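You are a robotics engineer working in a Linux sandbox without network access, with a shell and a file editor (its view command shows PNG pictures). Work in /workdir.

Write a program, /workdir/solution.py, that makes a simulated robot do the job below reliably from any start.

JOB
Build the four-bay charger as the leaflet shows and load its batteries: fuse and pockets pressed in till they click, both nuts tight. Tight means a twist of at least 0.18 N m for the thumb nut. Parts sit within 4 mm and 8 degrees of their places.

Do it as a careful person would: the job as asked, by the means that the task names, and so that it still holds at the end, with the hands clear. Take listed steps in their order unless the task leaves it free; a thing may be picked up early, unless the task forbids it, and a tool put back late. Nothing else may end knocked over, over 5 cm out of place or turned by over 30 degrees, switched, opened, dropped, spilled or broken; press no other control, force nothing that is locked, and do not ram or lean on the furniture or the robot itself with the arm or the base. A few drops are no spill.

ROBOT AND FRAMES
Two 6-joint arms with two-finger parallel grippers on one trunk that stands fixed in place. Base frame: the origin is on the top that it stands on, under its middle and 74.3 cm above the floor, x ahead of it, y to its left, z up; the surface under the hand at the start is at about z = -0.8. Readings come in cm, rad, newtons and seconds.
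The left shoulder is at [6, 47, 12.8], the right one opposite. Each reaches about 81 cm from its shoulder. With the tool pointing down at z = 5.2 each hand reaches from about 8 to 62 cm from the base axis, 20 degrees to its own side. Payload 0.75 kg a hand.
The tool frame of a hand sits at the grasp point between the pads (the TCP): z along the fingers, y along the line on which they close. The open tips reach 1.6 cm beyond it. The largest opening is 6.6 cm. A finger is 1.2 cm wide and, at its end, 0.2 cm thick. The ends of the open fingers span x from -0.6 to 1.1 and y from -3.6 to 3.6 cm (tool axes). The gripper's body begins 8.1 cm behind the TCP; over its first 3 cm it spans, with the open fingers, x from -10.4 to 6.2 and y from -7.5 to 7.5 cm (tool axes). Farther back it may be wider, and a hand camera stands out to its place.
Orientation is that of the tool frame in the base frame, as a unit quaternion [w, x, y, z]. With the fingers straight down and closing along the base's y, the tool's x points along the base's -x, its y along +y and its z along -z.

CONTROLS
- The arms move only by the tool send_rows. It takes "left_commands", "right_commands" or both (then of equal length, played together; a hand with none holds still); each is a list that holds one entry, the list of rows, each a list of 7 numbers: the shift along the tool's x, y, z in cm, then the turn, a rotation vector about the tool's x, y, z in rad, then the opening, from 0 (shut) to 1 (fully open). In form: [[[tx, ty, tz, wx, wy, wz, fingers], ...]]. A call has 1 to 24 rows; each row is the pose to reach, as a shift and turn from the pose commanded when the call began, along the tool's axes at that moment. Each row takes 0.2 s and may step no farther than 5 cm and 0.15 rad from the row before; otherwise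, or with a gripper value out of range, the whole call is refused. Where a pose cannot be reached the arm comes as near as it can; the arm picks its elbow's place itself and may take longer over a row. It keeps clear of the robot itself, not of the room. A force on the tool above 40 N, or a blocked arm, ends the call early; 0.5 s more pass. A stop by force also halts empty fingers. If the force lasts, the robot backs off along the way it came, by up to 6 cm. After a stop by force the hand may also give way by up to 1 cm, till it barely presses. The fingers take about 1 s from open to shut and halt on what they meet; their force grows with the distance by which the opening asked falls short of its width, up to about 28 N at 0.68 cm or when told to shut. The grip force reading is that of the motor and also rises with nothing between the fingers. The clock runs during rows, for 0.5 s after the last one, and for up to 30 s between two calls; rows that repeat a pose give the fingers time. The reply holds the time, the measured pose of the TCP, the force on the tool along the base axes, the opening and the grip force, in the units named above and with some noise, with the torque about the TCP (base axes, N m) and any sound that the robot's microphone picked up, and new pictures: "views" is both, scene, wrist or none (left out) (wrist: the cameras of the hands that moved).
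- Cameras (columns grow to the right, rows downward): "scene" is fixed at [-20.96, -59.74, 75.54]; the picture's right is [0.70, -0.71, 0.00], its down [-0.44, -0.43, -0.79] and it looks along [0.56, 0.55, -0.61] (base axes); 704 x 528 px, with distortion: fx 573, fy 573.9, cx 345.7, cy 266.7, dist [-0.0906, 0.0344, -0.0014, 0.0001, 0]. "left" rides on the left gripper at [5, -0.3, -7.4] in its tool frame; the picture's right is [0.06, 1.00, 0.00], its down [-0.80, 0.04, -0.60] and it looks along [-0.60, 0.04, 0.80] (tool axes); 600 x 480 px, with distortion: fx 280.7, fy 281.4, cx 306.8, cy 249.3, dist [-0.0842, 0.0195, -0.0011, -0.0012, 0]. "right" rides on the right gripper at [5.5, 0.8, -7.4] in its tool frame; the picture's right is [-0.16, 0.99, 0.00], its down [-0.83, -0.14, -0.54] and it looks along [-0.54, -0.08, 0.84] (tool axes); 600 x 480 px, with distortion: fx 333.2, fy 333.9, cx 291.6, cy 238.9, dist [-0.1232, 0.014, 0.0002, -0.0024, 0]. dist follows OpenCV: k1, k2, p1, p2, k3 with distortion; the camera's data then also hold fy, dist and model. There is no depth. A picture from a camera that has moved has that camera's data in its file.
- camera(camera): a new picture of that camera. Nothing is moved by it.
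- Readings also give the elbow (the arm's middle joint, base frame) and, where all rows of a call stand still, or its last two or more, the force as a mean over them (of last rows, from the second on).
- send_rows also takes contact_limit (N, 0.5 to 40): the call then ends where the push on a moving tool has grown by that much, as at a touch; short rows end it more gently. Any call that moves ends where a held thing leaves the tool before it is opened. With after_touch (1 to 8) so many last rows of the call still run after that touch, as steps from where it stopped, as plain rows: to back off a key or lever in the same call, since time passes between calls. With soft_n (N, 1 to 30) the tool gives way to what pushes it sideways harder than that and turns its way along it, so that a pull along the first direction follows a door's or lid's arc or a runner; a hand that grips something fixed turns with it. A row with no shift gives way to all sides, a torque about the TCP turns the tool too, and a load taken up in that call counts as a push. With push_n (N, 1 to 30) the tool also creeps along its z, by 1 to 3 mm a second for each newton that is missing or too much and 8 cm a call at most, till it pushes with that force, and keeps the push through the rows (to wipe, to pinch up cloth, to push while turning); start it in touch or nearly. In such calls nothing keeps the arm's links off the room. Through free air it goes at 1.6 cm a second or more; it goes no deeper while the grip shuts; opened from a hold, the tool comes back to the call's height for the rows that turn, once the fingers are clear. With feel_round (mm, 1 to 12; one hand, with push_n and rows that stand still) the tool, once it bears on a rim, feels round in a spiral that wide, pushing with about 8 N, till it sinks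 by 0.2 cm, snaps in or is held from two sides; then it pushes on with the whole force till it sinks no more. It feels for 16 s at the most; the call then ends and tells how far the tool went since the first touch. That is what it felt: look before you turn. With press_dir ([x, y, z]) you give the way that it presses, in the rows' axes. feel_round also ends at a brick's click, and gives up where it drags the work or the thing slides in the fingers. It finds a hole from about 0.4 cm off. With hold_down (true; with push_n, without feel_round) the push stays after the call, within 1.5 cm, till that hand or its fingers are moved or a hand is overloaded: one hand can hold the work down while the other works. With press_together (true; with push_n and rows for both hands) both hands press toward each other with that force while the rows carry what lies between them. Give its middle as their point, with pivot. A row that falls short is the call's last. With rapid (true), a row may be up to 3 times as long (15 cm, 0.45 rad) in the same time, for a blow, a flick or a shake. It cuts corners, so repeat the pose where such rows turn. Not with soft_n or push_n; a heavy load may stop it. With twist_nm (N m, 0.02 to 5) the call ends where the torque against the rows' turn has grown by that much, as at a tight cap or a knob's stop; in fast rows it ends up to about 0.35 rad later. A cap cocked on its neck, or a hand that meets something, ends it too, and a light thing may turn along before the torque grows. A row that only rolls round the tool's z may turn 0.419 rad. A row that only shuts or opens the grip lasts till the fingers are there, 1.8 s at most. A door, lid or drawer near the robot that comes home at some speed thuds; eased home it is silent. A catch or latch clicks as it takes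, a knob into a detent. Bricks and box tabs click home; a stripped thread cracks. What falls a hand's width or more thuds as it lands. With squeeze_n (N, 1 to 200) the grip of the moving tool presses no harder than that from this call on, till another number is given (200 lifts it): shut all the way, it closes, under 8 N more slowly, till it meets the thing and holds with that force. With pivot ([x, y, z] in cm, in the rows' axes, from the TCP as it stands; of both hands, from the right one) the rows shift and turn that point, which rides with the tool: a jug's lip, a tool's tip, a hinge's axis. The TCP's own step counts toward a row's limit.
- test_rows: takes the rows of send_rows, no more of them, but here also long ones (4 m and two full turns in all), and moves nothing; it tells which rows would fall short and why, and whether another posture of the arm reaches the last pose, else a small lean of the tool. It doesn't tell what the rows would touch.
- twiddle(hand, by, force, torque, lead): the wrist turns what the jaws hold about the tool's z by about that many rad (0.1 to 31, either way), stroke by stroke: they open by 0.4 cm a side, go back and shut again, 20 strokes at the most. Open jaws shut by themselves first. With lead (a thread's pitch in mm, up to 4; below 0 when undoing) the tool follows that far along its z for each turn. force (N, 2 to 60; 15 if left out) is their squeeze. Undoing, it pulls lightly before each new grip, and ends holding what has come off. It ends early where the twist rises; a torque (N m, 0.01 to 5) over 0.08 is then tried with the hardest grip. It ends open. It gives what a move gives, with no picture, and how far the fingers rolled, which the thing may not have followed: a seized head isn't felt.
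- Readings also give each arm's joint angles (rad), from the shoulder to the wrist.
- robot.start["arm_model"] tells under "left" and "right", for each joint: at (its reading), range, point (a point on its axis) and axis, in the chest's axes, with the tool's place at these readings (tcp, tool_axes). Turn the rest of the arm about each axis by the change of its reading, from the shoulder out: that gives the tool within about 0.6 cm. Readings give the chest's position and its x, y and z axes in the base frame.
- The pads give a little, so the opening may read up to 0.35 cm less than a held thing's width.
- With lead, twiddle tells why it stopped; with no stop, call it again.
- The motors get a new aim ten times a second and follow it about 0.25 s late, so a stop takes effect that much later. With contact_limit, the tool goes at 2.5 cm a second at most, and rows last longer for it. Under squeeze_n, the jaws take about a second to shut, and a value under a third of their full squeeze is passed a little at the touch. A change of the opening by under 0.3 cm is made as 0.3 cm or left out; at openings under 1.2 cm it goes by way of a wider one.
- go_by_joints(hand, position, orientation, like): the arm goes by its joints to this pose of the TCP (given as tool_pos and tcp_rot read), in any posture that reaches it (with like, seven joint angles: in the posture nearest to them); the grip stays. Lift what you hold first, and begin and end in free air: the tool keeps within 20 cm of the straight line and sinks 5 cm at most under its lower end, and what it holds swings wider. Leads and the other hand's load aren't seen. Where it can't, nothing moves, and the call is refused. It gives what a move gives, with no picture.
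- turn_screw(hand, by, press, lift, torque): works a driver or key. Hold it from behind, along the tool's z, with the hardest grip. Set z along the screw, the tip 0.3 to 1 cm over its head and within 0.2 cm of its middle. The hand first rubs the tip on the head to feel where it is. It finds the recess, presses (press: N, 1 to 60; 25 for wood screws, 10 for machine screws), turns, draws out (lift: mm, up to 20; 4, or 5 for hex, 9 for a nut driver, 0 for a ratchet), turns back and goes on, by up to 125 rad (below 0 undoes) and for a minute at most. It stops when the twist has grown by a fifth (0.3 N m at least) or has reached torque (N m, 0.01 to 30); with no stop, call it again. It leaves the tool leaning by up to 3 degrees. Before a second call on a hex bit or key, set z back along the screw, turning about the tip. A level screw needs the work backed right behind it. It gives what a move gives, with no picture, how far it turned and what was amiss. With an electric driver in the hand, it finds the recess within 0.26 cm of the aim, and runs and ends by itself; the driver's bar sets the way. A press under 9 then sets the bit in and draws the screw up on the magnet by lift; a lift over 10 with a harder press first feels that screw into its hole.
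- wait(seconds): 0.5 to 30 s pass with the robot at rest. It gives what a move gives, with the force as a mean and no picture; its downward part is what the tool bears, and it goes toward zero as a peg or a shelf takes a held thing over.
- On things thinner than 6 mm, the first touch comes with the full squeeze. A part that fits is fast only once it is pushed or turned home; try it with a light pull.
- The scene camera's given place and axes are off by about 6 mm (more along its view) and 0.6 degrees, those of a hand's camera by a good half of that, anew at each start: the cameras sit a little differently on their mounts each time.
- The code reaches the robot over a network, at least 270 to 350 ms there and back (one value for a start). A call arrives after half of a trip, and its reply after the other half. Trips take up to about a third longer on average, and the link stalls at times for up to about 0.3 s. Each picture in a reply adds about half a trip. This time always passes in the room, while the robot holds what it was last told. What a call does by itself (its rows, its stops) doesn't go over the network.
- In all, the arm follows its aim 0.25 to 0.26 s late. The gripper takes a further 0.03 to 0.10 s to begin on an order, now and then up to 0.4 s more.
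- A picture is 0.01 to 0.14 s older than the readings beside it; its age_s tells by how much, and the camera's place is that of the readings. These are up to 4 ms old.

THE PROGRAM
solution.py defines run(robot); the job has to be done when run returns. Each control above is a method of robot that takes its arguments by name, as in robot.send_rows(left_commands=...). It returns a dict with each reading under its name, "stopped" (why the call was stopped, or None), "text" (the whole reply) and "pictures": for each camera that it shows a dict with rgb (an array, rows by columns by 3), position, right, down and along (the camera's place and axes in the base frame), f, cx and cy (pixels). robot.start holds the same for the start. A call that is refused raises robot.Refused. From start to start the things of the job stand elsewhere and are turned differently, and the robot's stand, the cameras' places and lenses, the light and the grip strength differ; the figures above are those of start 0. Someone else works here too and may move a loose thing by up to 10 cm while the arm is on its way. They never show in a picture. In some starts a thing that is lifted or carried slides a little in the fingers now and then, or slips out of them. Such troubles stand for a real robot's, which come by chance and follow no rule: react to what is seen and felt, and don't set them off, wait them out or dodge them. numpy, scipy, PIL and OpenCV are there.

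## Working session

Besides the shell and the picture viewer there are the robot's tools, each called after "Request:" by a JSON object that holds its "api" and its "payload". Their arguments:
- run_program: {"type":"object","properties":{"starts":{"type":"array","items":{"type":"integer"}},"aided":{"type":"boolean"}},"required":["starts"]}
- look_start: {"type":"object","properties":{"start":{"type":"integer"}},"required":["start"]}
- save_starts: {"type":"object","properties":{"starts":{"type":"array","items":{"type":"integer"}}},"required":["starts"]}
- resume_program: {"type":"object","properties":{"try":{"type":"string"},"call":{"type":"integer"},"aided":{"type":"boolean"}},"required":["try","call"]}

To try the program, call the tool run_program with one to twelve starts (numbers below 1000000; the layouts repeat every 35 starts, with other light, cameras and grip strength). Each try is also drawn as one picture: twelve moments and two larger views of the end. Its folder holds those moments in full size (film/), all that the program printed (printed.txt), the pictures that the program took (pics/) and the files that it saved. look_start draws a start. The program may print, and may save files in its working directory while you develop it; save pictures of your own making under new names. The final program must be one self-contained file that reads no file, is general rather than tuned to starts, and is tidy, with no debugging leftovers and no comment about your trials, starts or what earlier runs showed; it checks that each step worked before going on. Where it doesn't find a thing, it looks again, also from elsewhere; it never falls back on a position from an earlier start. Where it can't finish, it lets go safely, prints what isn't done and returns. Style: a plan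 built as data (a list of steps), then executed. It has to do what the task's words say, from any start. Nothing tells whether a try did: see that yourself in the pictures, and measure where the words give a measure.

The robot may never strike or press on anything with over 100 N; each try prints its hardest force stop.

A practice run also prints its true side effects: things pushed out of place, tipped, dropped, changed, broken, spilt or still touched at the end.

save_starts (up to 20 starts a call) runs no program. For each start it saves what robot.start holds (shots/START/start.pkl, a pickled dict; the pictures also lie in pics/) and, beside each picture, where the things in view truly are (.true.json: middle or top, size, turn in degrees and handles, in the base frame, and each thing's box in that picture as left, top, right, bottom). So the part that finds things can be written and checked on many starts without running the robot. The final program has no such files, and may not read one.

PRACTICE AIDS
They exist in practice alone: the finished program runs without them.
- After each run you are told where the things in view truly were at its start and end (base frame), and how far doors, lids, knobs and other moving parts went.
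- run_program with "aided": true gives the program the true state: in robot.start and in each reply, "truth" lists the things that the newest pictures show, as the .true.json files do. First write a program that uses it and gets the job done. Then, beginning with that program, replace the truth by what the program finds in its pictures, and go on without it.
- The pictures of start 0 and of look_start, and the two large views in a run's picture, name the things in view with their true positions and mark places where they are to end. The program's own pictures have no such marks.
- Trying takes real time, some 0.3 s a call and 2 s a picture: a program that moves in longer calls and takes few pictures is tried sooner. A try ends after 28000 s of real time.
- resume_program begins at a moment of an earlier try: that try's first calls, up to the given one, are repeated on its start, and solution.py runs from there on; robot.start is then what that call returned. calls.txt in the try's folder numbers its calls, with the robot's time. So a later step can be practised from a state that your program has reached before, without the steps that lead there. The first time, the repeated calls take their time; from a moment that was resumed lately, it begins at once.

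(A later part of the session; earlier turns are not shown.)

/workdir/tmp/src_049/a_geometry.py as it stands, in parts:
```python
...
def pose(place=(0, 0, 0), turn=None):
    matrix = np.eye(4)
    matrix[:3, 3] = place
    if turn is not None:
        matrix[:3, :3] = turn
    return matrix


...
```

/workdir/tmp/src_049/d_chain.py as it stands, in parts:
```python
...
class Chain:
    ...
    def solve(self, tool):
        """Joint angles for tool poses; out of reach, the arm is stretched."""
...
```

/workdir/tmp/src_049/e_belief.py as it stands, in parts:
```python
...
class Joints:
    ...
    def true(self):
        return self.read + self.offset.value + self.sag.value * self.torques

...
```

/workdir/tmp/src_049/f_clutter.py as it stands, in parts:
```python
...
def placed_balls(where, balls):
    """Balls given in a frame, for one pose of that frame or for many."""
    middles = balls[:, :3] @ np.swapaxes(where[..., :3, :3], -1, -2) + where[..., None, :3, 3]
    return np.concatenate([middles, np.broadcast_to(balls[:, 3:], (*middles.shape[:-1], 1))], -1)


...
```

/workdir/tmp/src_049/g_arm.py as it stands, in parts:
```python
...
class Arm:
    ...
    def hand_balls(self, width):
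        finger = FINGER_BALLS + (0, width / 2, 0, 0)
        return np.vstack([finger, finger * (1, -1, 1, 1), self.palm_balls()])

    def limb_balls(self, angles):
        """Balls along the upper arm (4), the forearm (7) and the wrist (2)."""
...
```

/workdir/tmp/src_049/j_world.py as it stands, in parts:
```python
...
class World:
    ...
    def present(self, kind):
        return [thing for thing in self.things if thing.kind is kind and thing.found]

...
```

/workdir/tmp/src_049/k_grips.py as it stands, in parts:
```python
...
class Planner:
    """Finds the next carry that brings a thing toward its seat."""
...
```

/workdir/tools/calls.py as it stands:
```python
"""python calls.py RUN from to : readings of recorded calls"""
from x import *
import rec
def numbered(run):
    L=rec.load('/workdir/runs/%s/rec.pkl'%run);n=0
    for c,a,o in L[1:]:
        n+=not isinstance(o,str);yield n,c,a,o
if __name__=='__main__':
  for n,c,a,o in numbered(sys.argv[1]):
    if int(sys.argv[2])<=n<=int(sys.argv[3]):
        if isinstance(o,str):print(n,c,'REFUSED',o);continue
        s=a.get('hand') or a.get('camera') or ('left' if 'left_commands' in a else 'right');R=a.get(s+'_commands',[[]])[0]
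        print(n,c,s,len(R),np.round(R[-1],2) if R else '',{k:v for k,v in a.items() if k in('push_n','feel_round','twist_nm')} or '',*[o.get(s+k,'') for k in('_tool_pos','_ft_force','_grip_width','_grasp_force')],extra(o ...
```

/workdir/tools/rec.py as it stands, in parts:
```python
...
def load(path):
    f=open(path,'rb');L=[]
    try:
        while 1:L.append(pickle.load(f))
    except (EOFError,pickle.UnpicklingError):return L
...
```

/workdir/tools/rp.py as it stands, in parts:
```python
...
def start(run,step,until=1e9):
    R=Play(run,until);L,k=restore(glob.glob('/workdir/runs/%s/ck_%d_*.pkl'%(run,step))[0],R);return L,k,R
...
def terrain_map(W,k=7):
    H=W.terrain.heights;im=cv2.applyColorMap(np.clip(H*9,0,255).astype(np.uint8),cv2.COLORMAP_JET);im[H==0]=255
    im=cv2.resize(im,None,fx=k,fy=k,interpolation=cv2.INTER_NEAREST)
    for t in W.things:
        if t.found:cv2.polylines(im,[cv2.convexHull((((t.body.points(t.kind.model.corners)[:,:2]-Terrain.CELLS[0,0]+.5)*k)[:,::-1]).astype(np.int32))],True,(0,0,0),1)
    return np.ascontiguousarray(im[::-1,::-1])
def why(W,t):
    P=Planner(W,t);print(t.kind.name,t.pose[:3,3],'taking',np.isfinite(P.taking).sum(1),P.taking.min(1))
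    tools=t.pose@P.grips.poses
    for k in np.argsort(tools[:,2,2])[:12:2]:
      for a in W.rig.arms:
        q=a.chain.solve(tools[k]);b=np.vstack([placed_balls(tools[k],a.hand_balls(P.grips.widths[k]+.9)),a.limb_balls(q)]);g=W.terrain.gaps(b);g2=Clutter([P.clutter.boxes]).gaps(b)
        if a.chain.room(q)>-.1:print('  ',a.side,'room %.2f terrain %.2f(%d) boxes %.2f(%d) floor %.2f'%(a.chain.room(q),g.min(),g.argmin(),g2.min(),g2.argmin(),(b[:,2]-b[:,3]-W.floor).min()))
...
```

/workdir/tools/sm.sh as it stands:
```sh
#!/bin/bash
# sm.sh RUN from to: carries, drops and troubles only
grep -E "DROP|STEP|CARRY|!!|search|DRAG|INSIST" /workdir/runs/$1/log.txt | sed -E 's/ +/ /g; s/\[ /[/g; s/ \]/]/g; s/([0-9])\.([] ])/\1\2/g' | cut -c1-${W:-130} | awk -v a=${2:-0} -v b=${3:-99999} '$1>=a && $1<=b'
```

```bash
cd /workdir && cat src/j_world.py src/f_clutter.py
```

```text
# --------------------------------------------------------------------------
# The things on the bench
# --------------------------------------------------------------------------

FEET_MARGIN = 0.8    # cm that the robot keeps off the tall parts of its own body at the least
ARMS_MARGIN = 2.5    # and between its arms
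LEAFLET_LEAN = 30 * DEG
UNMAPPED = [(80, 0, 60, 300, 0, 34), (90, 0, 50, 300, 0, 200), (35, -90, 70, 56, 0, 24)]
RESTING = spread((0.25, 0.25, 0.1), (0.5, 0.5, 3))    # how well a thing that has just been found is known
SHOVED = spread((0.4, 0.4, 0), (0, 0, 2))             # and the work, after it may have been pushed
RACKS = {CARD: (CARD_RACK, 3.6, 0), PACK: (PACK_RACK, 4.6, QUARTER)}    # rack, pitch of its slots, turn in a slot


class Thing:
    def __init__(self, kind, belief):
        self.kind, self.belief = kind, belief
        self.found = self.fast = self.fitted = False
        self.frame = Frame(belief, belief.table, np.eye(4), np.zeros((6, 6)))

    @property
    def pose(self):
        return self.frame.pose

    @property
    def body(self):
        return Body(self.kind.model, self.pose, self.belief.size)

    @property
    def boxes(self):
        return boxes_at(self.pose, self.kind.middles * self.belief.size, self.kind.halves * self.belief.size)


def nearest_twin(thing, where):
    """Of the poses that look like the given one, the one that is least turned from the thing's."""
    return min(where @ thing.kind.twins, key=lambda twin: norm(between(thing.pose, twin)[3:]))


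class World:
    KIT = {CHASSIS: 1, COVER: 1, PACK: 4, PACK_RACK: 1, CARD: 4, CARD_RACK: 1, SUPPLY: 1, POCKET: 4, FAN: 1,
           CAPACITOR: 1, FUSE: 1, NUT: 2, HOLDER: 1, STUD: 2}

    def __init__(self, rig):
        self.rig, self.belief = rig, rig.belief
        self.things = [Thing(kind, self.belief) for kind, count in self.KIT.items() for _ in range(count)]
        self.chassis, self.cover = self.things[:2]
        self.terrain = None
        self.feet = np.vstack([upright_boxes(np.eye(4), TRUNK)]
                              + [upright_boxes(pose(arm.chain.shoulder * (1, 1, 0)), ARM_FOOT) for arm in rig.arms])

    @property
    def floor(self):
        return self.belief.table.pose[2, 3]

    @property
    def work(self):
        """What shows of the charger."""
        return self.cover if self.cover.fitted else self.chassis

    @property
    def shapeless(self):
        """What stands about and has no model."""
        return Clutter([self.feet], terrain=self.terrain)

    def bodies(self, *but):
        return [thing.body for thing in self.things if thing.found and thing not in but]

    def clutter(self, arm=None, but=None, reserved=(), margin=ARMS_MARGIN):
        """What is in the way; with an arm given, the other arm too.  Before the bench is mapped, all that is low."""
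        others = [other.balls(other.joints.true) for other in self.rig.arms if arm and other is not arm]
        boxes = [grown(self.feet, FEET_MARGIN * (self.feet[:, 5:6] > 1.5))]
        boxes += [ball_boxes(balls + (0, 0, 0, margin)) for balls in (*others, *reserved)]
        if not self.terrain:
            return Clutter(boxes + [upright_boxes(np.eye(4), UNMAPPED)], 10.0)
        boxes += [thing.boxes for thing in self.things if thing.found and thing is not but]
        return Clutter(boxes, self.floor, self.terrain)

    def map_terrain(self, views):
        """Maps what is neither a known thing nor the robot.  What reaches to the back is a leaning leaflet."""
        cells = Terrain.CELLS
        heights = carve(views, self.bodies(), cells, self.floor) - 1.5
        solid = ndimage.median_filter(heights, 3) > 3
        behind = np.cumsum(np.cumprod(solid[::-1], 0)[::-1], 0) * (np.abs(cells[..., 1]) < 58)
        leaflet = ndimage.maximum_filter(behind, (7, 1)) > 0
        heights = np.where(leaflet, np.minimum(heights, behind / math.tan(LEAFLET_LEAN)), heights)
        ground = np.concatenate([cells, np.full_like(cells, (self.floor + 0.5, 0))], -1)
        known = Clutter([thing.boxes for thing in self.things if thing.found]).gaps(ground)
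        heights[(known < np.where(behind > 0, 1.0, 1.8)) | (heights < 1)] = 0
        heights[(Clutter([self.feet]).gaps(ground) < 2.5) | ((cells[..., 0] < 18) & (heights > 12))] = 0
        patches, _ = ndimage.label(heights > 0)
        heights[np.bincount(patches.ravel())[patches] < 4] = 0
        heights[-1] = 40
        self.terrain = Terrain(heights, self.floor)

    def sight(self, view, thing, least, fewest):
        """Fits a thing to a view; the filter learns from the fit if it is good.  Returns the fit or None."""
        belief, arm = self.belief, view.arm
        relative, jacobian = belief.relation(arm.camera, thing.frame)
        jacobian = np.vstack([jacobian, np.eye(1, Belief.ROOM)])
        guess, radius = Body(thing.kind.model, relative, belief.size), thing.kind.model.radius
        others = [body.seen_from(arm.camera.pose) for body in self.bodies(thing) + view.other_fingers]
        others = view.fingers + nearby(guess, others)
        slack = np.diag([0.012] * 3 + [0.012 / radius] * 3 + [0.025 / radius]) ** 2
        result = fit(view.picture, guess, 2 * jacobian @ belief.covariance @ jacobian.T + slack, others, rivals=4)
        if result.match < least or result.points < fewest:
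            return None
        belief.learn(jacobian, *result.told(guess, slack))
        return result

    def calibrate(self, views, least):
        """Learns the errors of the arms and the place of the work from those of the views that show it."""
        stands = [(arm.joints.read, arm.joints.load) for arm in self.rig.arms]
        corners = self.chassis.body.points(CHASSIS.middles)
        shares = [np.mean(view.window.margins(carry(inverse(view.pose), corners)) > 0) for view in views]
        waiting, used = [views[k] for k in np.argsort(shares)[::-1] if shares[k] > 0.4], []
        for view in waiting * 2:
            view.arm.stand(view.angles, view.load)
            if view not in used and self.sight(view, self.work, least, 150):
                used.append(view)
        for arm, stand in zip(self.rig.arms, stands):
            arm.stand(*stand)
        return used

    def spot_chassis(self, views):
        """Finds the chassis before the arms are calibrated, in one view at a time."""
        middle = np.array([[28.0, y, 0.0] for y in (-10, 0, 10, 20)])
        for view in sorted(views, key=lambda one: -one.window.margins(carry(inverse(one.pose), middle)).sum()):
            for score, where in USUAL_RESTS[CHASSIS].candidates([view], BENCH, self.floor, self.belief.size, 1):
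                guess = Body(CHASSIS.model, where, self.belief.size).seen_from(view.pose)
                if score > 0.45 and fit(view.picture, guess, np.pad(spread(1.2, 3), (0, 1)), view.fingers).match > 0.6:
                    self.chassis.frame.put(self.belief.table, where, spread((2, 2, 0), (0, 0, 4)))
                    self.chassis.found = self.chassis.fitted = True
                    return
        raise Trouble("the chassis is not to be seen")

    def place_studs(self):
        for stud, place in zip(self.missing(STUD), STUDS):
            where = self.chassis.pose @ pose(np.append(place, PLATE + COVER_TOP) * self.belief.size)
            stud.frame.put(self.chassis.frame, where, spread((0.12, 0.12, 0.03), 0))
            stud.found = stud.fitted = True

    def lose(self, thing):
        """The thing is not where it was thought to be; that place is kept as a hint."""
        thing.frame.attach(self.belief.table)
        thing.found = False

    def fallen(self, thing, views, spots):
        """Where a thing that may lie in any way could be, with its middle near one of the spots."""
        kind, size, bodies = thing.kind, self.belief.size, self.bodies(thing)
        traces = [Traces(view, bodies + view.other_fingers, self.shapeless) for view in views]
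        poses = hunt(kind, size, traces, spots, self.floor, 14)
        free = [where for where in poses[2:] if thing.found or not self.taken(kind, where, sure=True)]
        return [scrutinise(kind, where, size, witnesses(Body(kind.model, where, size), views, bodies, 6), self.floor)
                for where in poses[:2] + free[:3]]

    def study(self, thing, views, guesses):
        """Finds out how a thing sits, which may be raised or tilted."""
        witnessed = witnesses(thing.body, views, self.bodies(thing), 5)
        finds = [examine(thing.kind, where, self.belief.size, witnessed[::order], level)
                 for where in guesses for order, level in ((1, True), (1, False), (-1, False))]
        if views and all(find.score < SURE for find in finds):
            finds += self.fallen(thing, views, thing.body.points(thing.kind.shell))
        best = max(finds, key=lambda find: find.score)
        if best.score > DOUBTFUL:
            thing.frame.put(thing.frame.parent, nearest_twin(thing, best.pose), spread(0.1, 1.5))
        return best.score > DOUBTFUL

    def follow_work(self, views, corners):
        """Finds the chassis, or the cover on it, after it has been moved; what is fitted goes along."""
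        top, size = self.work, self.belief.size
        loose = [thing.body for thing in self.things if thing.found and not thing.fitted]
        for _, where in USUAL_RESTS[top.kind].candidates(views, corners, top.pose[2, 3], size, 3):
            find = examine(top.kind, where, size, witnesses(Body(top.kind.model, where, size), views, loose, 5))
            if find.score > DOUBTFUL:
                moved = nearest_twin(top, find.pose) @ inverse(top.pose)
                slid = nudge(between(self.chassis.pose, moved @ self.chassis.pose) * (1, 1, 0, 0, 0, 1))
                self.chassis.frame.put(self.belief.table, self.chassis.pose @ slid, SHOVED)
                return

    def perches(self, kind, corners):
        """Points within the corners at which the middle of a thing could be that rests on something."""
        grid = np.stack(np.meshgrid(*(np.arange(low, high, 0.6) for low, high in np.transpose(corners)),
                                    self.floor + np.arange(0.4, 17, 0.6)), -1).reshape(-1, 3)
        known = Clutter([thing.boxes for thing in self.things if thing.found], self.floor)
        grid = grid[known.gaps(dots(grid) + (0, 0, 0, kind.model.radius)) < 0.3]
        return grid[self.shapeless.gaps(dots(grid)) > 0.3]

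    def missing(self, kind):
        return [thing for thing in self.things if thing.kind is kind and not thing.found]

    def perched(self, kind, where):
        return carry(where, kind.model.corners * self.belief.size)[:, 2].min() > self.floor + 0.8

    def taken(self, kind, where, sure=False):
        """Whether a thing at that pose would stand in something else; one that is surely seen may be in the work."""
        hosts = {thing.kind for thing in self.things if sure and thing.fitted} - {kind} | set(RACKS.get(kind, ())[:1])
        if not self.perched(kind, where):
            hosts.discard(COVER)
        boxes = [grown(self.feet, -0.45 * sure)]
        boxes += [thing.boxes for thing in self.things if thing.found and thing.kind not in hosts]
        core = carry(where, (0.6 * kind.shell + 0.4 * kind.model.middle) * self.belief.size)
        return Clutter(boxes).gaps(dots(core)).min() < 0

    def rack_places(self, kind, slots):
        """The poses of a thing that stands in its rack, so many pitches from the middle."""
        rack_kind, pitch, turn = RACKS.get(kind, (None, 0, 0))
        return [rack.pose @ pose(np.array([slot * pitch, 0, RACK_FLOOR]) * self.belief.size, rot(turn * Z))
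                for rack in self.present(rack_kind) for slot in slots]

    def in_slot(self, thing):
        return any(norm((place - thing.pose)[:3, 3]) < 0.7 for place in self.rack_places(thing.kind, SLOTS))

    def guesses(self, kind, views, corners, seats):
        """Poses worth trying: the seats, in and between the slots of the rack, then what looks right from above."""
        yield from (where for where in seats if not self.taken(kind, where, sure=True))
        yield from (where for where in self.rack_places(kind, (*SLOTS, -1, 0, 1)) if not self.taken(kind, where))
        candidates = USUAL_RESTS[kind].candidates(views, corners, self.floor, self.belief.size, 200)
        yield from (where for _, where in candidates if not self.taken(kind, where))

    def present(self, kind):
        return [thing for thing in self.things if thing.kind is kind and thing.found]

    def usual_finds(self, kind, views, corners, seats=()):
        """Where the missing things of a kind could be, if they lie in their usual way."""
        size, rest, wanted, finds = self.belief.size, USUAL_RESTS[kind], len(self.missing(kind)), []
        for where in self.guesses(kind, views, corners, seats):
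            sure = [Body(kind.model, find.pose, size) for find in finds if find.score > SURE]
            if len(sure) >= wanted or len(finds) >= wanted + 10:
                break
            body = Body(kind.model, where, size)
            if any(norm(body.middle - other.middle) < 1.5 for other in sure):
                continue
            witnessed = witnesses(body, views, self.bodies(), 5)
            find = examine(kind, where, size, witnessed)
            if find.score > DOUBTFUL / 2 and rest.yaws[-1] > math.pi:
                other = examine(kind, swung(Body(kind.model, find.pose, size), math.pi * Z), size, witnessed)
                find = max(find, other, key=lambda one: one.score)
            finds.append(find)
        return finds

    def credit(self, find):
        """A find's score; less if it is perched among other things, whose own edges may mimic it."""
        if self.taken(find.kind, find.pose, find.score > SURE):
            return 0.0
        return 0.66 * find.score if self.perched(find.kind, find.pose) else find.score

    def accept(self, finds, least=DOUBTFUL):
        """Takes the best of the finds for the missing things.  A fan, which looks the same on each of its edges,
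        is taken to have turned no more than it must have."""
        for find in sorted(finds, key=lambda one: -one.score):
            if find.score > least and self.credit(find):
                body = Body(find.kind.model, find.pose, self.belief.size)
                alike = [swung(body, k * QUARTER * find.pose[:3, 0]) for k in range(4 if find.kind is FAN else 1)]
                for thing in self.missing(find.kind)[:1]:
                    where = min(alike, key=lambda one: norm(between(thing.pose, nearest_twin(thing, one))[3:]))
                    thing.frame.put(self.belief.table, where, RESTING)
                    thing.found = True
                    self.terrain = self.terrain and self.terrain.without(thing.boxes)

    def read_marks(self, thing, views):
        """Settles which way round a thing is; returns whether that is as it was thought."""
        witnessed, size, same = witnesses(thing.body, views, self.bodies(thing), 16), self.belief.size, True
        for evidence, axis, height in MARKS.get(thing.kind, ()):
            swap = pose(height * size * Z, rot(math.pi * axis)) @ pose(-height * size * Z)
            if evidence(Body(thing.kind.model, thing.pose @ swap, size), witnessed) > evidence(thing.body, witnessed):
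                thing.frame.relabel(swap)
                same = False
        return same
# --------------------------------------------------------------------------
# Keeping clear of things
# --------------------------------------------------------------------------

def boxes_at(where, middles, halves, rounding=0.0):
    """Rows of (middle, half sides, rounding, axes) for boxes given in the frame `where`."""
    count = len(middles)
    return np.hstack([carry(where, middles), np.broadcast_to(halves, (count, 3)),
                      np.broadcast_to(rounding, count)[:, None], np.tile(where[:3, :3].ravel(), (count, 1))])


def upright_boxes(where, bulk):
    x, y, length, width, bottom, top = np.array(bulk, float).reshape(-1, 6).T
    return boxes_at(where, np.stack([x, y, (bottom + top) / 2], 1), np.stack([length, width, top - bottom], 1) / 2)


def grown(boxes, margin):
    return boxes + margin * np.eye(16)[6]


def dots(points):
    """Points as balls without a radius."""
    return np.concatenate([points, np.zeros_like(points[..., :1])], -1)


def ball_boxes(balls):
    return boxes_at(np.eye(4), balls[:, :3], 0.0, balls[:, 3])


def placed_balls(where, balls):
    """Balls given in a frame, for one pose of that frame or for many."""
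    middles = balls[:, :3] @ np.swapaxes(where[..., :3, :3], -1, -2) + where[..., None, :3, 3]
    return np.concatenate([middles, np.broadcast_to(balls[:, 3:], (*middles.shape[:-1], 1))], -1)


def ball_gaps(first, second):
    """The least distance between two sets of balls."""
    one, other = first[..., :3], second[..., :3]
    squares = ((one ** 2).sum(-1)[..., :, None] + (other ** 2).sum(-1)[..., None, :]
               - 2 * one @ np.swapaxes(other, -1, -2))
    return (np.sqrt(np.abs(squares)) - first[..., :, None, 3] - second[..., None, :, 3]).min((-1, -2))


class Terrain:
    """Things of unknown shape, as heights over a grid of 1 cm."""

    CELLS = np.stack(np.meshgrid(np.arange(-6.0, 73), np.arange(-80.0, 76), indexing="ij"), -1)
    doubt = 0.0    # cm by which it is taken to have been mapped too large

    def __init__(self, heights, floor):
        self.origin, self.heights = np.append(self.CELLS[0, 0], floor + 0.5), heights
        free = np.arange(45) >= heights[..., None]
        self.distances = np.where(free, ndimage.distance_transform_edt(free),
                                  1 - ndimage.distance_transform_edt(~free)).astype(np.float32)

    def without(self, boxes):
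        """The terrain less what a thing that is now known takes up."""
        ground = np.concatenate([self.CELLS, np.full_like(self.CELLS, (self.origin[2], 0))], -1)
        return Terrain(self.heights * (Clutter([boxes]).gaps(ground) > 1.8), self.origin[2] - 0.5)

    def gaps(self, balls):
        places = (balls[:, :3] - self.origin).T
        return ndimage.map_coordinates(self.distances, places, order=1, mode="nearest") + self.doubt - balls[:, 3]


class Clutter:
    """Rounded boxes and terrain over a level floor."""

    FAR = 3.0

    def __init__(self, boxes, floor=-99.0, terrain=None):
        self.boxes, self.floor, self.terrain = np.concatenate(boxes).astype(np.float32), floor, terrain
        self.axes = self.boxes[:, 7:].reshape(-1, 3, 3)
        reach = (np.abs(self.axes) @ self.boxes[:, 3:6, None])[..., 0] + self.boxes[:, 6:7] + self.FAR
        self.lows, self.highs = self.boxes[:, :3] - reach, self.boxes[:, :3] + reach

    def gaps(self, balls):
        """Each ball's distance from the nearest surface, up to FAR."""
        flat = balls.reshape(-1, 4).astype(np.float32)
        gaps = np.minimum(flat[:, 2] - flat[:, 3] - self.floor, self.FAR).astype(np.float32)
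        if self.terrain:
            gaps = np.minimum(gaps, self.terrain.gaps(flat))
        for first in range(0, len(flat), 20000):
            points, radii = flat[first:first + 20000, :3], flat[first:first + 20000, 3:]
            near = np.ones((len(points), len(self.boxes)), bool)
            for axis in range(3):
                near &= points[:, axis, None] + radii > self.lows[:, axis]
                near &= points[:, axis, None] - radii < self.highs[:, axis]
            ball, which = np.nonzero(near)
            boxes = self.boxes[which, :7]
            beyond = np.abs(np.einsum("ni,nij->nj", points[ball] - boxes[:, :3], self.axes[which])) - boxes[:, 3:6]
            distance = norm(np.maximum(beyond, 0)) + np.minimum(beyond.max(1), 0)
            np.minimum.at(gaps, first + ball, distance - boxes[:, 6] - radii[ball, 0])
        return gaps.reshape(balls.shape[:-1])
```

```bash
cd /workdir && cat tools/rp.py tools/t_sv.py tools/ed.py tools/stub.sh tools/build.sh; cat src/n_run.py
```

```text
"""offline replay from a checkpoint: L,k,R=start(run,step); stops with End at call `until`"""
from calls import *
class End(Exception):pass
class Play:
    class Refused(Exception):pass
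    def __init__(s,run,until=1e9):s.L=list(numbered(run));s.n=0;s.until=until;s.i=None;s.start=rec.unpack(rec.load('/workdir/runs/%s/rec.pkl'%run)[0][2])
    def __getattr__(s,c):
        def g(**a):
            if s.i is None:s.i=min([i+1 for i,e in enumerate(s.L) if e[0]==s.n] or [0])
            if s.n>=s.until or s.i>=len(s.L):raise End()
            n,m,_,o=s.L[s.i];s.i+=1;assert m==c,(n,m,c);s.n=n
            if isinstance(o,str):raise s.Refused(o)
            s.last=o;return rec.unpack(o)
        return g
def start(run,step,until=1e9):
    R=Play(run,until);L,k=restore(glob.glob('/workdir/runs/%s/ck_%d_*.pkl'%(run,step))[0],R);return L,k,R
def upto(run,step,until):
    L,k,R=start(run,step,until);F=Fitting(L,PLAN[k])
    try:F.run()
    except End:pass
    return F
def wrap(cls,name,fn):
    g=getattr(cls,name)
    def w(s,*a,**k):r=g(s,*a,**k);fn(s,r,*a,**k);return r
    setattr(cls,name,w)
def terrain_map(W,k=7):
    H=W.terrain.heights;im=cv2.applyColorMap(np.clip(H*9,0,255).astype(np.uint8),cv2.COLORMAP_JET);im[H==0]=255
    im=cv2.resize(im,None,fx=k,fy=k,interpolation=cv2.INTER_NEAREST)
    for t in W.things:
        if t.found:cv2.polylines(im,[cv2.convexHull((((t.body.points(t.kind.model.corners)[:,:2]-Terrain.CELLS[0,0]+.5)*k)[:,::-1]).astype(np.int32))],True,(0,0,0),1)
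    return np.ascontiguousarray(im[::-1,::-1])
def why(W,t):
    P=Planner(W,t);print(t.kind.name,t.pose[:3,3],'taking',np.isfinite(P.taking).sum(1),P.taking.min(1))
    tools=t.pose@P.grips.poses
    for k in np.argsort(tools[:,2,2])[:12:2]:
      for a in W.rig.arms:
        q=a.chain.solve(tools[k]);b=np.vstack([placed_balls(tools[k],a.hand_balls(P.grips.widths[k]+.9)),a.limb_balls(q)]);g=W.terrain.gaps(b);g2=Clutter([P.clutter.boxes]).gaps(b)
        if a.chain.room(q)>-.1:print('  ',a.side,'room %.2f terrain %.2f(%d) boxes %.2f(%d) floor %.2f'%(a.chain.room(q),g.min(),g.argmin(),g2.min(),g2.argmin(),(b[:,2]-b[:,3]-W.floor).min()))
Arm.aim_age=0
"""replays a run's survey; caches (L,views) in tmp/S_RUN.pkl"""
from rp import *
def survey(run):
    R=Play(run);L=Lookout(World(Rig(R)));V=[]
    g=World.map_terrain
    World.map_terrain=lambda s,v:(V.extend(v),g(s,v))
    L.survey();World.map_terrain=g;return L,V,R
import glob
def sub(f,a,b,n=1):
    f=f if f.startswith('/') else '/workdir/'+f if '/' in f else glob.glob('/workdir/src/'+f+'*.py')[0]
    s=open(f).read();assert s.count(a)>=1,(f,a);assert n==0 or s.count(a)==1,('multiple',f,a);open(f,'w').write(s.replace(a,b))
#!/bin/bash
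# usage: stub.sh 'python args for tr.drive'
cat > /workdir/solution.py <<F
import os;os.environ['OMP_NUM_THREADS']='1'
import sys;sys.path.insert(0,'/workdir/tools')
import tr
def run(robot):tr.drive(robot,$1)
F
#!/bin/bash
cd /workdir; python - <<'F'
import glob,re
s='\n\n\n'.join(open(f).read().strip('\n') for f in sorted(glob.glob('src/*.py')))+'\n'
open('solution.py','w').write(s);compile(s,'solution.py','exec');print(len(s.split('\n')),'lines')
F

def tidy_up(lookout, fitting):
    """Sets down what a hand still holds, and takes both hands away."""
    for arm in sorted(lookout.rig.arms, key=lambda one: not one.held) * 3:
        try:
            if arm.held:
                fitting.lay_down()
            arm.rise(lookout.world.clutter(arm))
            lookout.park(arm)
        except FAULTS as trouble:
            print(f"While tidying up: {trouble}.")


def run(robot):
    lookout, fitting, done = Lookout(World(Rig(robot))), None, 0
    try:
        lookout.survey()
        for step in PLAN:
            fitting = Fitting(lookout, step)
            fitting.run()
            done += 1
        print("The charger is built and loaded.")
    except FAULTS as trouble:
        print(f"Stopped: {trouble}.  Not fitted: {', '.join(step.kind.name for step in PLAN[done:])}.")
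    tidy_up(lookout, fitting)
```

```bash
cd /workdir/tools && export OMP_NUM_THREADS=1 && cat > /tmp/t.py <<'E'
from rp import *
L,k,R=start('049_start73',18)
W=L.world
for t in W.things:
    if t.found and not t.fitted: print(t.kind.name,np.round(t.pose[:3,3],1),round(np.degrees(np.arctan2(t.pose[1,0],t.pose[0,0]))))
t=[t for t in W.present(PACK) if not t.fitted][0]
for d in (0,1.0):
    W.terrain.doubt=d
    why(W,t)
im=terrain_map(W,6)
sc=cv2.imread('/workdir/runs/049_start73/pics/000_scene.png')
print(im.shape,None if sc is None else sc.shape)
if sc is not None:
    im=np.vstack([im,cv2.resize(sc,(im.shape[1],int(sc.shape[0]*im.shape[1]/sc.shape[1])))])
cv2.imwrite('/workdir/tmp/a.png',im)
E
python3 - < /tmp/t.py; ls /workdir/runs/049_start73 | head -50; ls /workdir/runs/049_start73/film; ./sm.sh 049_start73 15 | head -50
```

```text
pack [ 55.  -23.4   0.4] 84
pack rack [ 47.4 -23.   -0.1] 176
card rack [50.2  7.6 -0.2] 93
fuse holder [ 43.5 -12.8  -0.1] 71
pack [ 54.97 -23.44   0.36] taking [0 0] [inf inf]
   right room 0.44 terrain -3.16(65) boxes 3.00(0) floor 6.72
   right room 0.37 terrain -3.57(65) boxes -0.56(0) floor 2.20
   right room 0.41 terrain -3.41(65) boxes 0.49(0) floor 3.27
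   right room 0.44 terrain -3.21(65) boxes 0.49(29) floor 3.27
   right room 0.48 terrain -3.58(66) boxes 1.80(2) floor 4.58
   right room 0.38 terrain -3.45(65) boxes 1.79(27) floor 4.56
pack [ 54.97 -23.44   0.36] taking [0 0] [inf inf]
   right room 0.44 terrain -2.16(65) boxes 3.00(0) floor 6.72
   right room 0.37 terrain -2.57(65) boxes -0.56(0) floor 2.20
   right room 0.41 terrain -2.41(65) boxes 0.49(0) floor 3.27
   right room 0.44 terrain -2.21(65) boxes 0.49(29) floor 3.27
   right room 0.48 terrain -2.58(66) boxes 1.80(2) floor 4.58
   right room 0.38 terrain -2.45(65) boxes 1.79(27) floor 4.56
(474, 936, 3) (528, 704, 3)
calls.txt
ck_0_95.pkl
ck_10_733.pkl
ck_11_1213.pkl
ck_12_1320.pkl
ck_13_1387.pkl
ck_14_1453.pkl
ck_15_1528.pkl
ck_16_1580.pkl
ck_17_1645.pkl
ck_18_1699.pkl
ck_19_1751.pkl
ck_1_125.pkl
ck_2_158.pkl
ck_3_191.pkl
ck_4_217.pkl
ck_5_250.pkl
ck_6_283.pkl
ck_7_332.pkl
ck_8_561.pkl
ck_9_597.pkl
ck_hunt_1249.pkl
ck_hunt_1719.pkl
ck_hunt_1736.pkl
ck_hunt_1751.pkl
ck_hunt_362.pkl
ck_hunt_421.pkl
ck_hunt_449.pkl
film
film.png
log.txt
o_0097_l_card.jpg
o_0104_l_card.jpg
o_0108_l_card.jpg
o_0108_l_chas.jpg
o_0110_r_card.jpg
o_0110_r_chas.jpg
o_0113_l_card.jpg
o_0113_l_chas.jpg
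o_0113_r_card.jpg
o_0113_r_chas.jpg
o_0119_l_card.jpg
o_0119_l_chas.jpg
o_0119_r_card.jpg
o_0119_r_chas.jpg
o_0125_l_card.jpg
o_0125_l_chas.jpg
o_0125_r_card.jpg
o_0125_r_chas.jpg
o_0128_l_card.jpg
00_0s.png
01_54s.png
02_154s.png
03_281s.png
04_449s.png
05_880s.png
06_1083s.png
07_1479s.png
08_1818s.png
09_2234s.png
10_3045s.png
11_3239s.png
 95 STEP 0
 95 CARRY card left final from [51 4] tilt 16 15 w0.86 cost 5.2
 125 STEP 1
 125 CARRY card left final from [50 13] tilt 8 8 w0.86 cost 3.4
 158 STEP 2
 158 CARRY card left final from [50 10] tilt 8 8 w0.86 cost 3.7
 191 STEP 3
 191 CARRY card left final from [50 2] tilt 23 23 w0.86 cost 5.0
 217 STEP 4
 217 CARRY power supply left final from [13 -13] tilt 7 8 w4.30 cost 3.9
 250 STEP 5
 250 CARRY capacitor right final from [28 -15] tilt 7 8 w2.15 cost 3.5
 283 STEP 6
 283 CARRY fan left final from [31 25] tilt 1 0 w4.30 cost 3.3
 332 STEP 7
 332 CARRY fuse right via [17 -27] from [15 -28] tilt 37 52 w3.64 cost 12.9
 343 DROP fuse [16 -27 5]
 346 !! The fuse: it slipped in the fingers.
 362 search 0.69 [16 -26 0] [-0 -0 1] T[1 0 -13] t180 | 0.69 [16 -26 0] [0 0 1] T[1 0 -13] t180
 362 CARRY fuse right final from [16 -26] tilt 1 0 w0.90 cost 3.3
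 392 INSIST
 421 !! The fuse: it did not click.
 422 CARRY fuse right via [22 -22] from [29 -6] tilt 24 25 w3.19 cost 22.7
 422 !! The fuse: no grip brings it to its seat.
 422 !! The fuse: no grip brings it to its seat.
 422 CARRY fuse right via [19 -25] from [29 -6] tilt 24 25 w3.19 cost 22.4
 431 !! The fuse: it slipped in the fingers.
 449 search 0.72 [29 -4 1] [1 -0 0] T[2 0 -2] t90 | 0.72 [29 -4 1] [1 -0 0] T[2 0 -2] t90
 449 CARRY fuse right via [21 -27] from [29 -6] tilt 23 25 w3.19 cost 23.6
 467 CARRY fuse right via [18 -31] from [21 -27] tilt 45 45 w3.64 cost 12.4
 485 CARRY fuse right final from [18 -31] tilt 45 44 w0.90 cost 5.9
 515 CARRY fuse right final from [44 -13] tilt 21 23 w0.90 cost 4.8
 545 CARRY fuse right final from [29 -1] tilt 2 0 w0.90 cost 3.5
 561 STEP 8
 561 CARRY cover left final from [44 37] tilt 0 0 w1.32 cost 3.3
 597 STEP 9
 598 CARRY nut left final from [42 21] tilt 0 0 w2.51 cost 3.5
 733 STEP 10
 734 CARRY nut right final from [14 3] tilt 1 0 w2.51 cost 4.0
1213 STEP 11
1213 CARRY pocket left via [26 47] from [25 44] tilt 45 45 w3.69 cost 11.4
1230 DROP pocket [24 44 6]
1233 !! The pocket: it slipped in the fingers.
1244 !! One view is left out: the left arm does not get there.
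1249 search 0.81 [26 46 1] [0 1 0] T[4 2 -2] t90 | 0.81 [26 46 1] [0 1 0] T[4 2 -2] t90
1249 CARRY pocket left via [26 49] from [25 47] tilt 45 45 w3.69 cost 11.4
1267 CARRY pocket left final from [26 49] tilt 53 38 w2.44 cost 5.8
1301 CARRY pocket left final from [38 11] tilt 1 0 w2.44 cost 3.3
1320 STEP 12
1320 CARRY pocket left via [28 39] from [23 27] tilt 45 45 w3.69 cost 11.5
```

View /workdir/tmp/a.png

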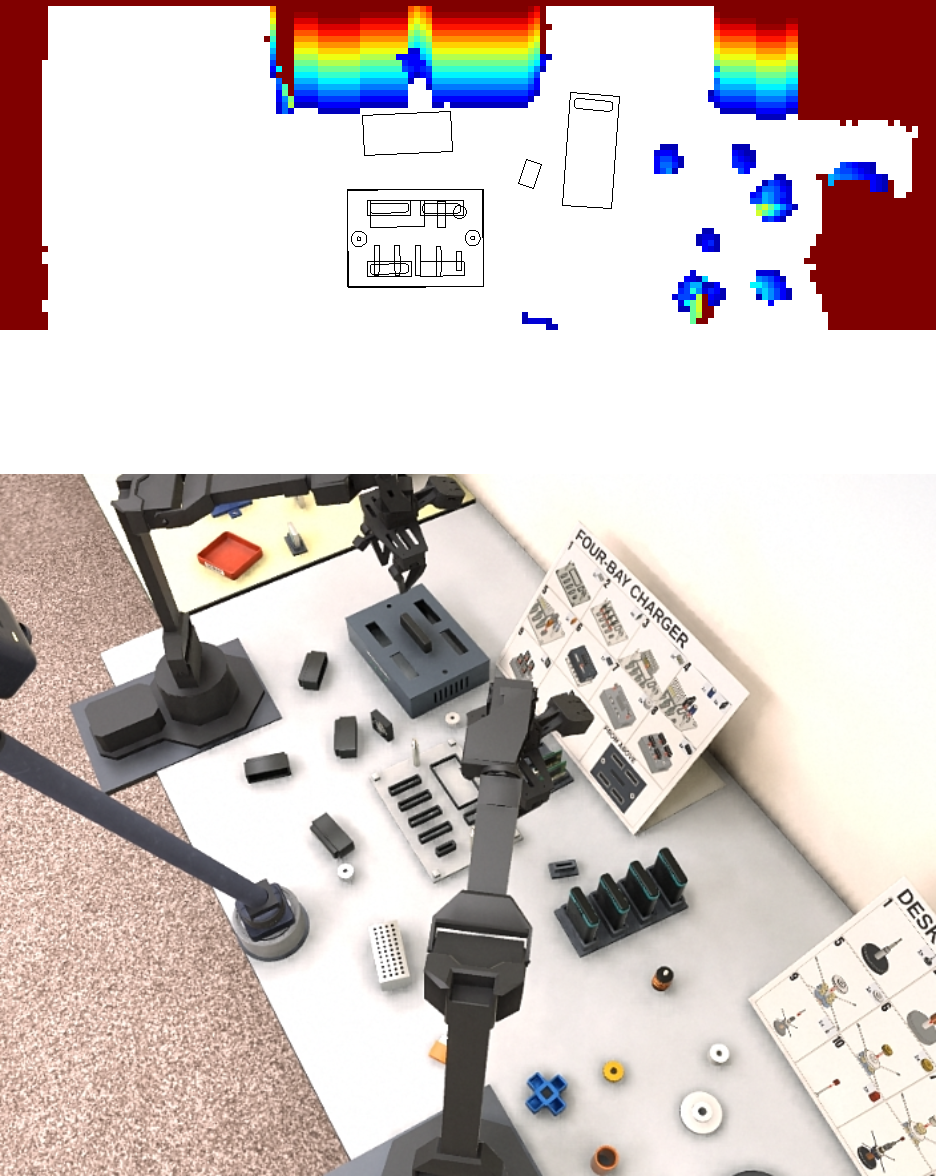

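```bash
cd /workdir/tools && export OMP_NUM_THREADS=1 && cat > /tmp/t.py <<'E'
from rp import *
L,k,R=start('049_start73',18)
W=L.world
t=[t for t in W.present(PACK) if not t.fitted][0]
P=Planner(W,t);a=W.rig.arms[1]
tools=t.pose@P.grips.poses
k=np.argsort(tools[:,2,2])[0]
q=a.chain.solve(tools[k]);b=np.vstack([placed_balls(tools[k],a.hand_balls(2)),a.limb_balls(q)])
print(len(a.hand_balls(2)),np.round(b[62:70],1))
H=W.terrain.heights
print(np.round(H[24:35,34:44]).astype(int))
import json
seen={}
for f in glob.glob('/workdir/shots/*/pics/*scene*.true.json'):
    d=json.load(open(f))
    d=d if isinstance(d,list) else d.get('things',d)
    for e in d:
        seen.setdefault(e['name'],[]).append(e)
print(list(seen.values())[0][0])
for n,l in seen.items():
    s=np.array([e['size'] for e in l if 'size' in e])
    if len(s) and s[:,2].max()>6:
        m=np.array([e.get('middle',e.get('top')) for e in l]);print(n,len(l),s.max(0),m.min(0),m.max(0))
E
python3 - < /tmp/t.py; sed -n '/^def carve/,$p' ../src/i_detect.py
```

```text
65 [[ 55.  -14.8  19.7   2.8]
 [ 54.8 -26.4  16.9   1.8]
 [ 54.5 -29.2  16.1   1.9]
 [ 17.2 -41.6  21.7   5. ]
 [ 20.9 -39.7  24.7   5. ]
 [ 24.6 -37.9  27.7   5. ]
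 [ 28.3 -36.1  30.7   5. ]
 [ 31.7 -34.5  30.3   3. ]]
[[ 0  0  0  0  0  0  0  0  0  0]
 [ 0  0  0  0 28 28 14  0  0  0]
 [ 0  0  0 28 28 16 14  0  0  0]
 [ 0  0  0 28 28 16 14  2  2  0]
 [ 0  0  2  2 28 16 14 10  2  0]
 [ 0  2  2  4 28 16  4  6  6  2]
 [ 0  2  4  4  2  8 12  6  4  0]
 [ 0  0  4  2  2  8  8  6  2  0]
 [ 0  0  0  0 10  2  2  4  0  0]
 [ 0  0  0  0  0  0  2  0  0  0]
 [ 0  0  0  0  0  0  0  0  0  0]]
{'name': 'charger chassis', 'centre': [32.5, 6.0, 3.6], 'size': [22.6, 16.2, 7.9], 'yaw': -89.0, 'tilt': 0, 'foot_top_z': [-0.3, 7.6], 'box': [273, 213, 364, 317]}
def carve(views, bodies, cells, floor, levels=30):
    """How high (cm) unknown things may stand on the cells: no higher than where the table is seen past them."""
    points = np.concatenate(np.broadcast_arrays(cells[..., None, :1], cells[..., None, 1:],
                                                floor + 0.5 + np.arange(levels)[:, None]), -1).astype(np.float32)
    looks, clears = np.zeros(points.shape[:-1]), np.zeros(points.shape[:-1])
    for view in views:
        bare, picture = bare_table(view), view.picture
        far = cast([body.seen_from(view.pose) for body in bodies], view.window.rays.reshape(-1, 3))[0]
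        far = ndimage.minimum_filter(far.reshape(view.window.room.shape), 3)
        far = cv2.resize(far, bare.shape[::-1], interpolation=cv2.INTER_NEAREST)
        room = 3 * ndimage.distance_transform_edt(bare | (far < 500))
        seen = carry(inverse(view.pose).astype(np.float32), points)
        shown = view.window.margins(seen) > 12
        column, row = (picture.project(seen[shown]) / 3).astype(int).T
        distance = norm(seen[shown])
        passed = distance < np.where(bare, 1e3, far)[row, column] + 1
        looks[shown] += passed
        clears[shown] += passed & (room[row, column] * distance > 0.5 * picture.focal[0])
    return np.cumprod(clears <= 0.2 * looks, -1).sum(-1)

Traceback (most recent call last):
  File "<stdin>", line 23, in <module>
TypeError: '<=' not supported between instances of 'NoneType' and 'NoneType'
```

```bash
cd /workdir && sed -n '1,/^def carve/p' src/i_detect.py
```

```text
# --------------------------------------------------------------------------
# Finding things in a set of views
# --------------------------------------------------------------------------

BENCH = np.array([[-6.0, -60.0], [72.0, 74.0]])    # corners of the area that the arms can work in
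SURE, DOUBTFUL = 0.47, 0.35                        # scores above which a find is beyond doubt, and worth a try


def table_colour(view):
    """The commonest colour where the view shows the bench."""
    rays = view.window.rays[view.window.room > 0]
    eye, down = view.pose[:3, 3], rays @ view.pose[:3, :3].T
    spots = eye[:2] + down[:, :2] * eye[2] / np.maximum(-down[:, 2:], 1e-3)
    inside = ((spots > (8, -55)) & (spots < (55, 55))).all(1)
    colours = view.picture.colours(view.picture.project(rays[inside] if inside.sum() > 200 else rays))
    light = colours.mean(1)
    return np.median(colours[light >= 0.6 * np.percentile(light, 85)], axis=0) + 1


def grain(sharp, soft):
    """Tones in which fine contrast takes the place of lightness."""
    return np.concatenate([np.minimum(3 * np.abs(sharp - soft)[..., :1], 0.4), sharp[..., 1:]], -1)


def top_view(views, corners, height, cell, grainy=False):
    """The views laid over each other on a level plane: what lies at that height comes out sharp."""
    xs, ys = (np.arange(low, high, cell, dtype=np.float32) for low, high in np.transpose(corners))
    points = np.stack([*np.meshgrid(xs, ys), np.full((len(ys), len(xs)), height, np.float32)], -1)
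    total, weights = np.zeros(points.shape, np.float32), np.full(points.shape[:2], 1e-4, np.float32)
    for view in views:
        seen = carry(inverse(view.pose).astype(np.float32), points)
        far = norm(seen)
        steep = (view.pose[2, 3] - height) / far
        near = (steep > 0.55) & (seen[..., 2] > 0.55 * far)
        weight = np.minimum(view.window.margins(seen[near]) / 20, 1) ** 2 * (25 * steep[near] / far[near]) ** 2
        pixels = view.picture.project(seen[near])
        found = view.picture.tones(pixels, 0.7 if grainy else 4 * cell)
        total[near] += weight[:, None] * (grain(found, view.picture.tones(pixels, 2.0)) if grainy else found)
        weights[near] += weight
    shown = (ndimage.find_objects((weights > 1e-3).astype(int)) or [np.s_[:1, :1]])[0]
    return points[shown], cv2.GaussianBlur(total[shown] / weights[shown][..., None], (0, 0), 0.7)


class Rest:
    """One way in which a kind of thing can lie on a level floor, with its look from above."""

    def __init__(self, kind, turn=(0, 0, 0), floor=0.0, focus=None, cell=0.25, grainy=False):
        self.kind, self.cell, self.grainy = kind, cell, grainy
        corners = kind.model.corners @ rot(turn).T
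        low, high = corners.min(0), corners.max(0)
        self.pose = pose([*-(low + high)[:2] / 2, floor - low[2]], rot(turn))
        self.half = (high - low)[:2] / 2
        self.focus = floor + (high[2] - low[2] if focus is None else focus)
        upright = abs(self.pose[2, 2]) > 0.9
        period = 2 * math.pi / (len(kind.twins) if upright else 1)
        count = 1 if upright and kind.round else int(period * max(norm(self.half) / cell / 2.5, 4))
        self.yaws = np.arange(count) * period / count

    def pattern(self):
        """What `top_view` shows of the thing (three layers), and where that counts (the fourth)."""
        reach = int((norm(self.half) + 1) / self.cell)
        steps = (np.arange(4 * reach + 2) / 2 - reach - 0.25) * self.cell
        points = np.stack([*np.meshgrid(steps, steps), np.full((len(steps),) * 2, self.focus)], -1)
        layers = []
        for bearing in np.arange(8) * math.pi / 4:
            eye = rot(Z * bearing) @ (35, 0, 60)
            colours = cast([Body(self.kind.look, shifted(self.pose, -eye))], unit(points - eye).reshape(-1, 3))[1]
            found = tones(colours / TABLE).reshape(points.shape)
            layers.append(grain(found, cv2.GaussianBlur(found, (0, 0), 1.3)) if self.grainy else found)
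        counts = (np.abs(points[..., :2]) < self.half + 0.8).all(-1)
        blurred = cv2.GaussianBlur(np.mean(layers, 0), (0, 0), 1.6)
        return cv2.resize(np.dstack([blurred, counts]), None, fx=0.5, fy=0.5, interpolation=cv2.INTER_AREA)

    def candidates(self, views, corners, floor, size, count):
        """The poses at which the views look most like the thing, with their likeness."""
        points, picture = top_view(views, corners, floor + self.focus * size, self.cell * size, self.grainy)
        light, power = picture[..., 0].copy(), (picture ** 2).sum(2)
        side, scores = len(self.pattern), []
        layers = [k for k in range(3) if np.ptp(self.pattern[..., k]) > 0.1]
        for yaw in self.yaws:
            spun = cv2.warpAffine(self.pattern, cv2.getRotationMatrix2D((side // 2,) * 2, -yaw / DEG, 1), (side, side))
            wanted, weight = spun[..., :3], spun[..., 3] / spun[..., 3].sum()
            wanted[..., 0] -= (wanted[..., 0] * weight).sum()
            common = sum(cv2.filter2D(picture[..., k], -1, wanted[..., k] * weight) for k in layers)
            found = cv2.filter2D(power, -1, weight) - cv2.filter2D(light, -1, weight) ** 2
            own = ((wanted ** 2).sum(2) * weight).sum()
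            scores.append(common / np.sqrt(own * (np.abs(found) + 0.1 * own)))
        best, yaws = np.max(scores, 0), self.yaws[np.argmax(scores, 0)]
        peaks = np.argwhere(best == ndimage.maximum_filter(best, 7))
        peaks = peaks[np.argsort(-best[tuple(peaks.T)])[:count]]
        local = pose(self.pose[:3, 3] * size, self.pose[:3, :3])
        return [(float(best[i, j]), pose([*points[i, j, :2], floor], rot(Z * yaws[i, j])) @ local) for i, j in peaks]


USUAL_RESTS = {
    CHASSIS: Rest(CHASSIS, focus=1.6, cell=0.5), COVER: Rest(COVER, focus=COVER_TOP, cell=0.6),
    PACK_RACK: Rest(PACK_RACK, focus=4.0, cell=0.4), CARD_RACK: Rest(CARD_RACK, focus=RACK_FLOOR, cell=0.4),
    PACK: Rest(PACK, floor=RACK_FLOOR, focus=6.7), CARD: Rest(CARD, floor=RACK_FLOOR, focus=3.6),
    SUPPLY: Rest(SUPPLY, cell=0.3, grainy=True), POCKET: Rest(POCKET, QUARTER * X, focus=1.5), FAN: Rest(FAN, focus=3.0),
    CAPACITOR: Rest(CAPACITOR), FUSE: Rest(FUSE, QUARTER * Y), NUT: Rest(NUT, cell=0.2), HOLDER: Rest(HOLDER, focus=1.0),
}


def nearby(body, bodies):
    """Those of the bodies (all in a camera's frame) that overlap the first one in the picture."""
    def extent(one):
        return math.asin(min(one.radius / norm(one.middle), 1)) + 2 * (one.radius > norm(one.middle))
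    return [other for other in bodies if angle(body.middle, other.middle) < extent(body) + extent(other)]


def knurled(picture, nut):
    """Whether the nearer rim shows the scallops of a thumb nut."""
    rims = np.reshape(circles((1.08, 1.15, 1.22), NUT_RIMS[int(nut.middle @ nut.pose[:3, 2] < 0)], 180), (3, -1, 3))
    waves = np.abs(np.fft.rfft(picture.colours(picture.project(nut.points(rims))).mean((0, 2))))
    return waves[NUT_SCALLOPS] > 2.2 * np.median(waves[NUT_SCALLOPS - 4:NUT_SCALLOPS + 5])


@dataclass(eq=False)
class Find:
    """A pose at which a kind of thing may lie, and how well (0 to 1) its edges and colours agree with the views."""
    kind: Kind
    pose: np.ndarray
    score: float = 0.0


def witnesses(body, views, bodies, count):
    """The views that show a body best, each with what else stands about it."""
    ranked = []
    for view in views:
        seen = body.seen_from(view.pose)
        if view.window.margins(seen.middle) > 0:
            others = view.fingers + nearby(seen, [other.seen_from(view.pose) for other in bodies + view.other_fingers])
            share = Surface(view.picture, seen, others).share
            if share > 0.3:
                ranked.append((share / norm(seen.middle), view, others))
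    return [entry[1:] for entry in sorted(ranked, key=lambda entry: -entry[0])[:count]]


def examine(kind, where, size, witnessed, level=True):
    """Fits a thing, which may be known to rest on a level floor, to a few views; scores it by the better half."""
    upright, turn = adjoint(pose(kind.model.middle * size, where[:3, :3].T)), min(25 / kind.model.radius, 8)
    doubt = upright @ (spread((0.3, 0.3, 0.06), (0.5, 0.5, turn)) if level else spread(0.3, turn)) @ upright.T
    slack, marks, smooth = np.pad(spread(0.07, 0.15), (0, 1)), [0.0], 0
    for view, others in witnessed:
        guess = Body(kind.look, where, size).seen_from(view.pose)
        result = fit(view.picture, guess, np.pad(doubt, (0, 1)) + slack, others, 200)
        if result.match > 0.35:
            information, gradient = result.told(guess, slack)
            doubt = np.linalg.inv(np.linalg.inv(doubt) + information[:6, :6])
            where = where @ nudge(doubt @ gradient[:6])
            doubt *= 2
    for view, others in witnessed:
        result = fit(view.picture, Body(kind.look, where, size).seen_from(view.pose), slack, others, 200)
        marks.append(result.match * math.sqrt(Surface(view.picture, result.body, others).match()))
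        smooth += kind is NUT and abs(where[2, 2]) > 0.7 and not knurled(view.picture, result.body)
    score = float(np.mean(sorted(marks)[-max(len(marks) // 2, 2):]))
    return Find(kind, where, score / 3 if 2 * smooth > len(witnessed) else score)


def spot_tones(body, witnessed, spots, normal):
    """For each view: the tones at spots on a body, which spots show, how squarely the face shows, and how far off."""
    for view, others in witnessed:
        seen = body.seen_from(view.pose)
        points = seen.points(spots)
        pixels, middle = view.picture.project(points), points.mean(0)
        shown = view.picture.holds(pixels) & (cast([seen, *others], unit(points))[0] > norm(points) - 0.6)
        yield view.picture.tones(pixels), shown, -unit(middle) @ seen.pose[:3, :3] @ normal, norm(middle)


def circles(radii, height, count=24):
    turns = np.arange(count) * 2 * math.pi / count
    return [(radius * math.cos(turn), radius * math.sin(turn), height) for radius in radii for turn in turns]


def band_evidence(pack, witnessed):
    """How many points about a pack's band are seen to have its colour."""
    girth = [*itertools.product(np.linspace(-2.4, 2.4, 9), (-0.73, 0.73)), (-2.95, 0), (2.95, 0)]
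    spots = [(x, y, z) for x, y in girth for z in (6.2, 6.5, 6.8, 7.1)]
    return sum(np.sum(found[shown, 1] < -0.35) for found, shown, _, _ in spot_tones(pack, witnessed, spots, Y))


def label_evidence(pack, witnessed):
    """Above 0 if a pack is lighter where its label should be than beside it."""
    spots = [(x, -0.73, z) for z in np.linspace(2.5, 5.9, 10) for x in (-2.8, -2.4, -2, -1, 0, 1, 2, 2.4, 2.8)]
    evidence = 0.0
    for found, shown, facing, _ in spot_tones(pack, witnessed, spots, -Y):
        lighter = np.clip(found[:, 0].reshape(-1, 3, 3).min(2) @ (-0.5, 1, -0.5), 0, 0.4)
        evidence += max(facing, 0) ** 2 * shown.reshape(-1, 9).all(1) @ (lighter - 0.12)
    return evidence


def lid_evidence(capacitor, witnessed):
    """Above 0 if a capacitor is pale and not blue where its top should be."""
    seen = spot_tones(capacitor, witnessed, circles((0.25, 0.5), 3.5), Z)
    return sum(np.median(found[:, 2]) + 0.25 for found, shown, facing, _ in seen if facing > 0.28 and shown.all())


def boss_evidence(nut, witnessed):
    """Above 0 if a nut's face shows a dark line where the edge of its boss should be."""
    seen = spot_tones(nut, witnessed, circles((0.58, 0.74, 0.9), NUT_RIMS[0]), -Z)
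    return sum(np.maximum(np.diff(found[:, 0].reshape(3, -1), 2, 0), 0).mean() * far - 0.33
               for found, shown, facing, far in seen if facing > 0.6 and shown.all())


# What tells a thing's ends or faces apart, and the half turn (axis, height of its middle) that swaps them.
MARKS = {PACK: [(band_evidence, X, 3.715), (label_evidence, Z, 0)], CAPACITOR: [(lid_evidence, X, 1.75)],
         NUT: [(boss_evidence, X, np.mean(NUT_RIMS))]}


def swung(body, turn):
    """The pose of a body turned about its middle by a rotation vector."""
    return pose(body.middle) @ turned(turn) @ pose(-body.middle) @ body.pose


def bare_table(view):
    """Which pixels of a view, at a third of its size, belong to wide and even patches of the table's colour."""
    small = cv2.resize(smoothed(view.picture, 1.0), None, fx=1 / 3, fy=1 / 3, interpolation=cv2.INTER_AREA)
    found = tones(small / view.picture.white)
    slope = np.hypot(*(norm(change) for change in np.gradient(found, axis=(0, 1))))
    patches = ndimage.label((slope < 0.025) & (np.abs(found[..., 0] + 0.07) < 0.25) & (norm(found[..., 1:]) < 0.12))[0]
    return (patches > 0) & (np.bincount(patches.ravel())[patches] > 0.02 * patches.size)


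def carve(views, bodies, cells, floor, levels=30):
```

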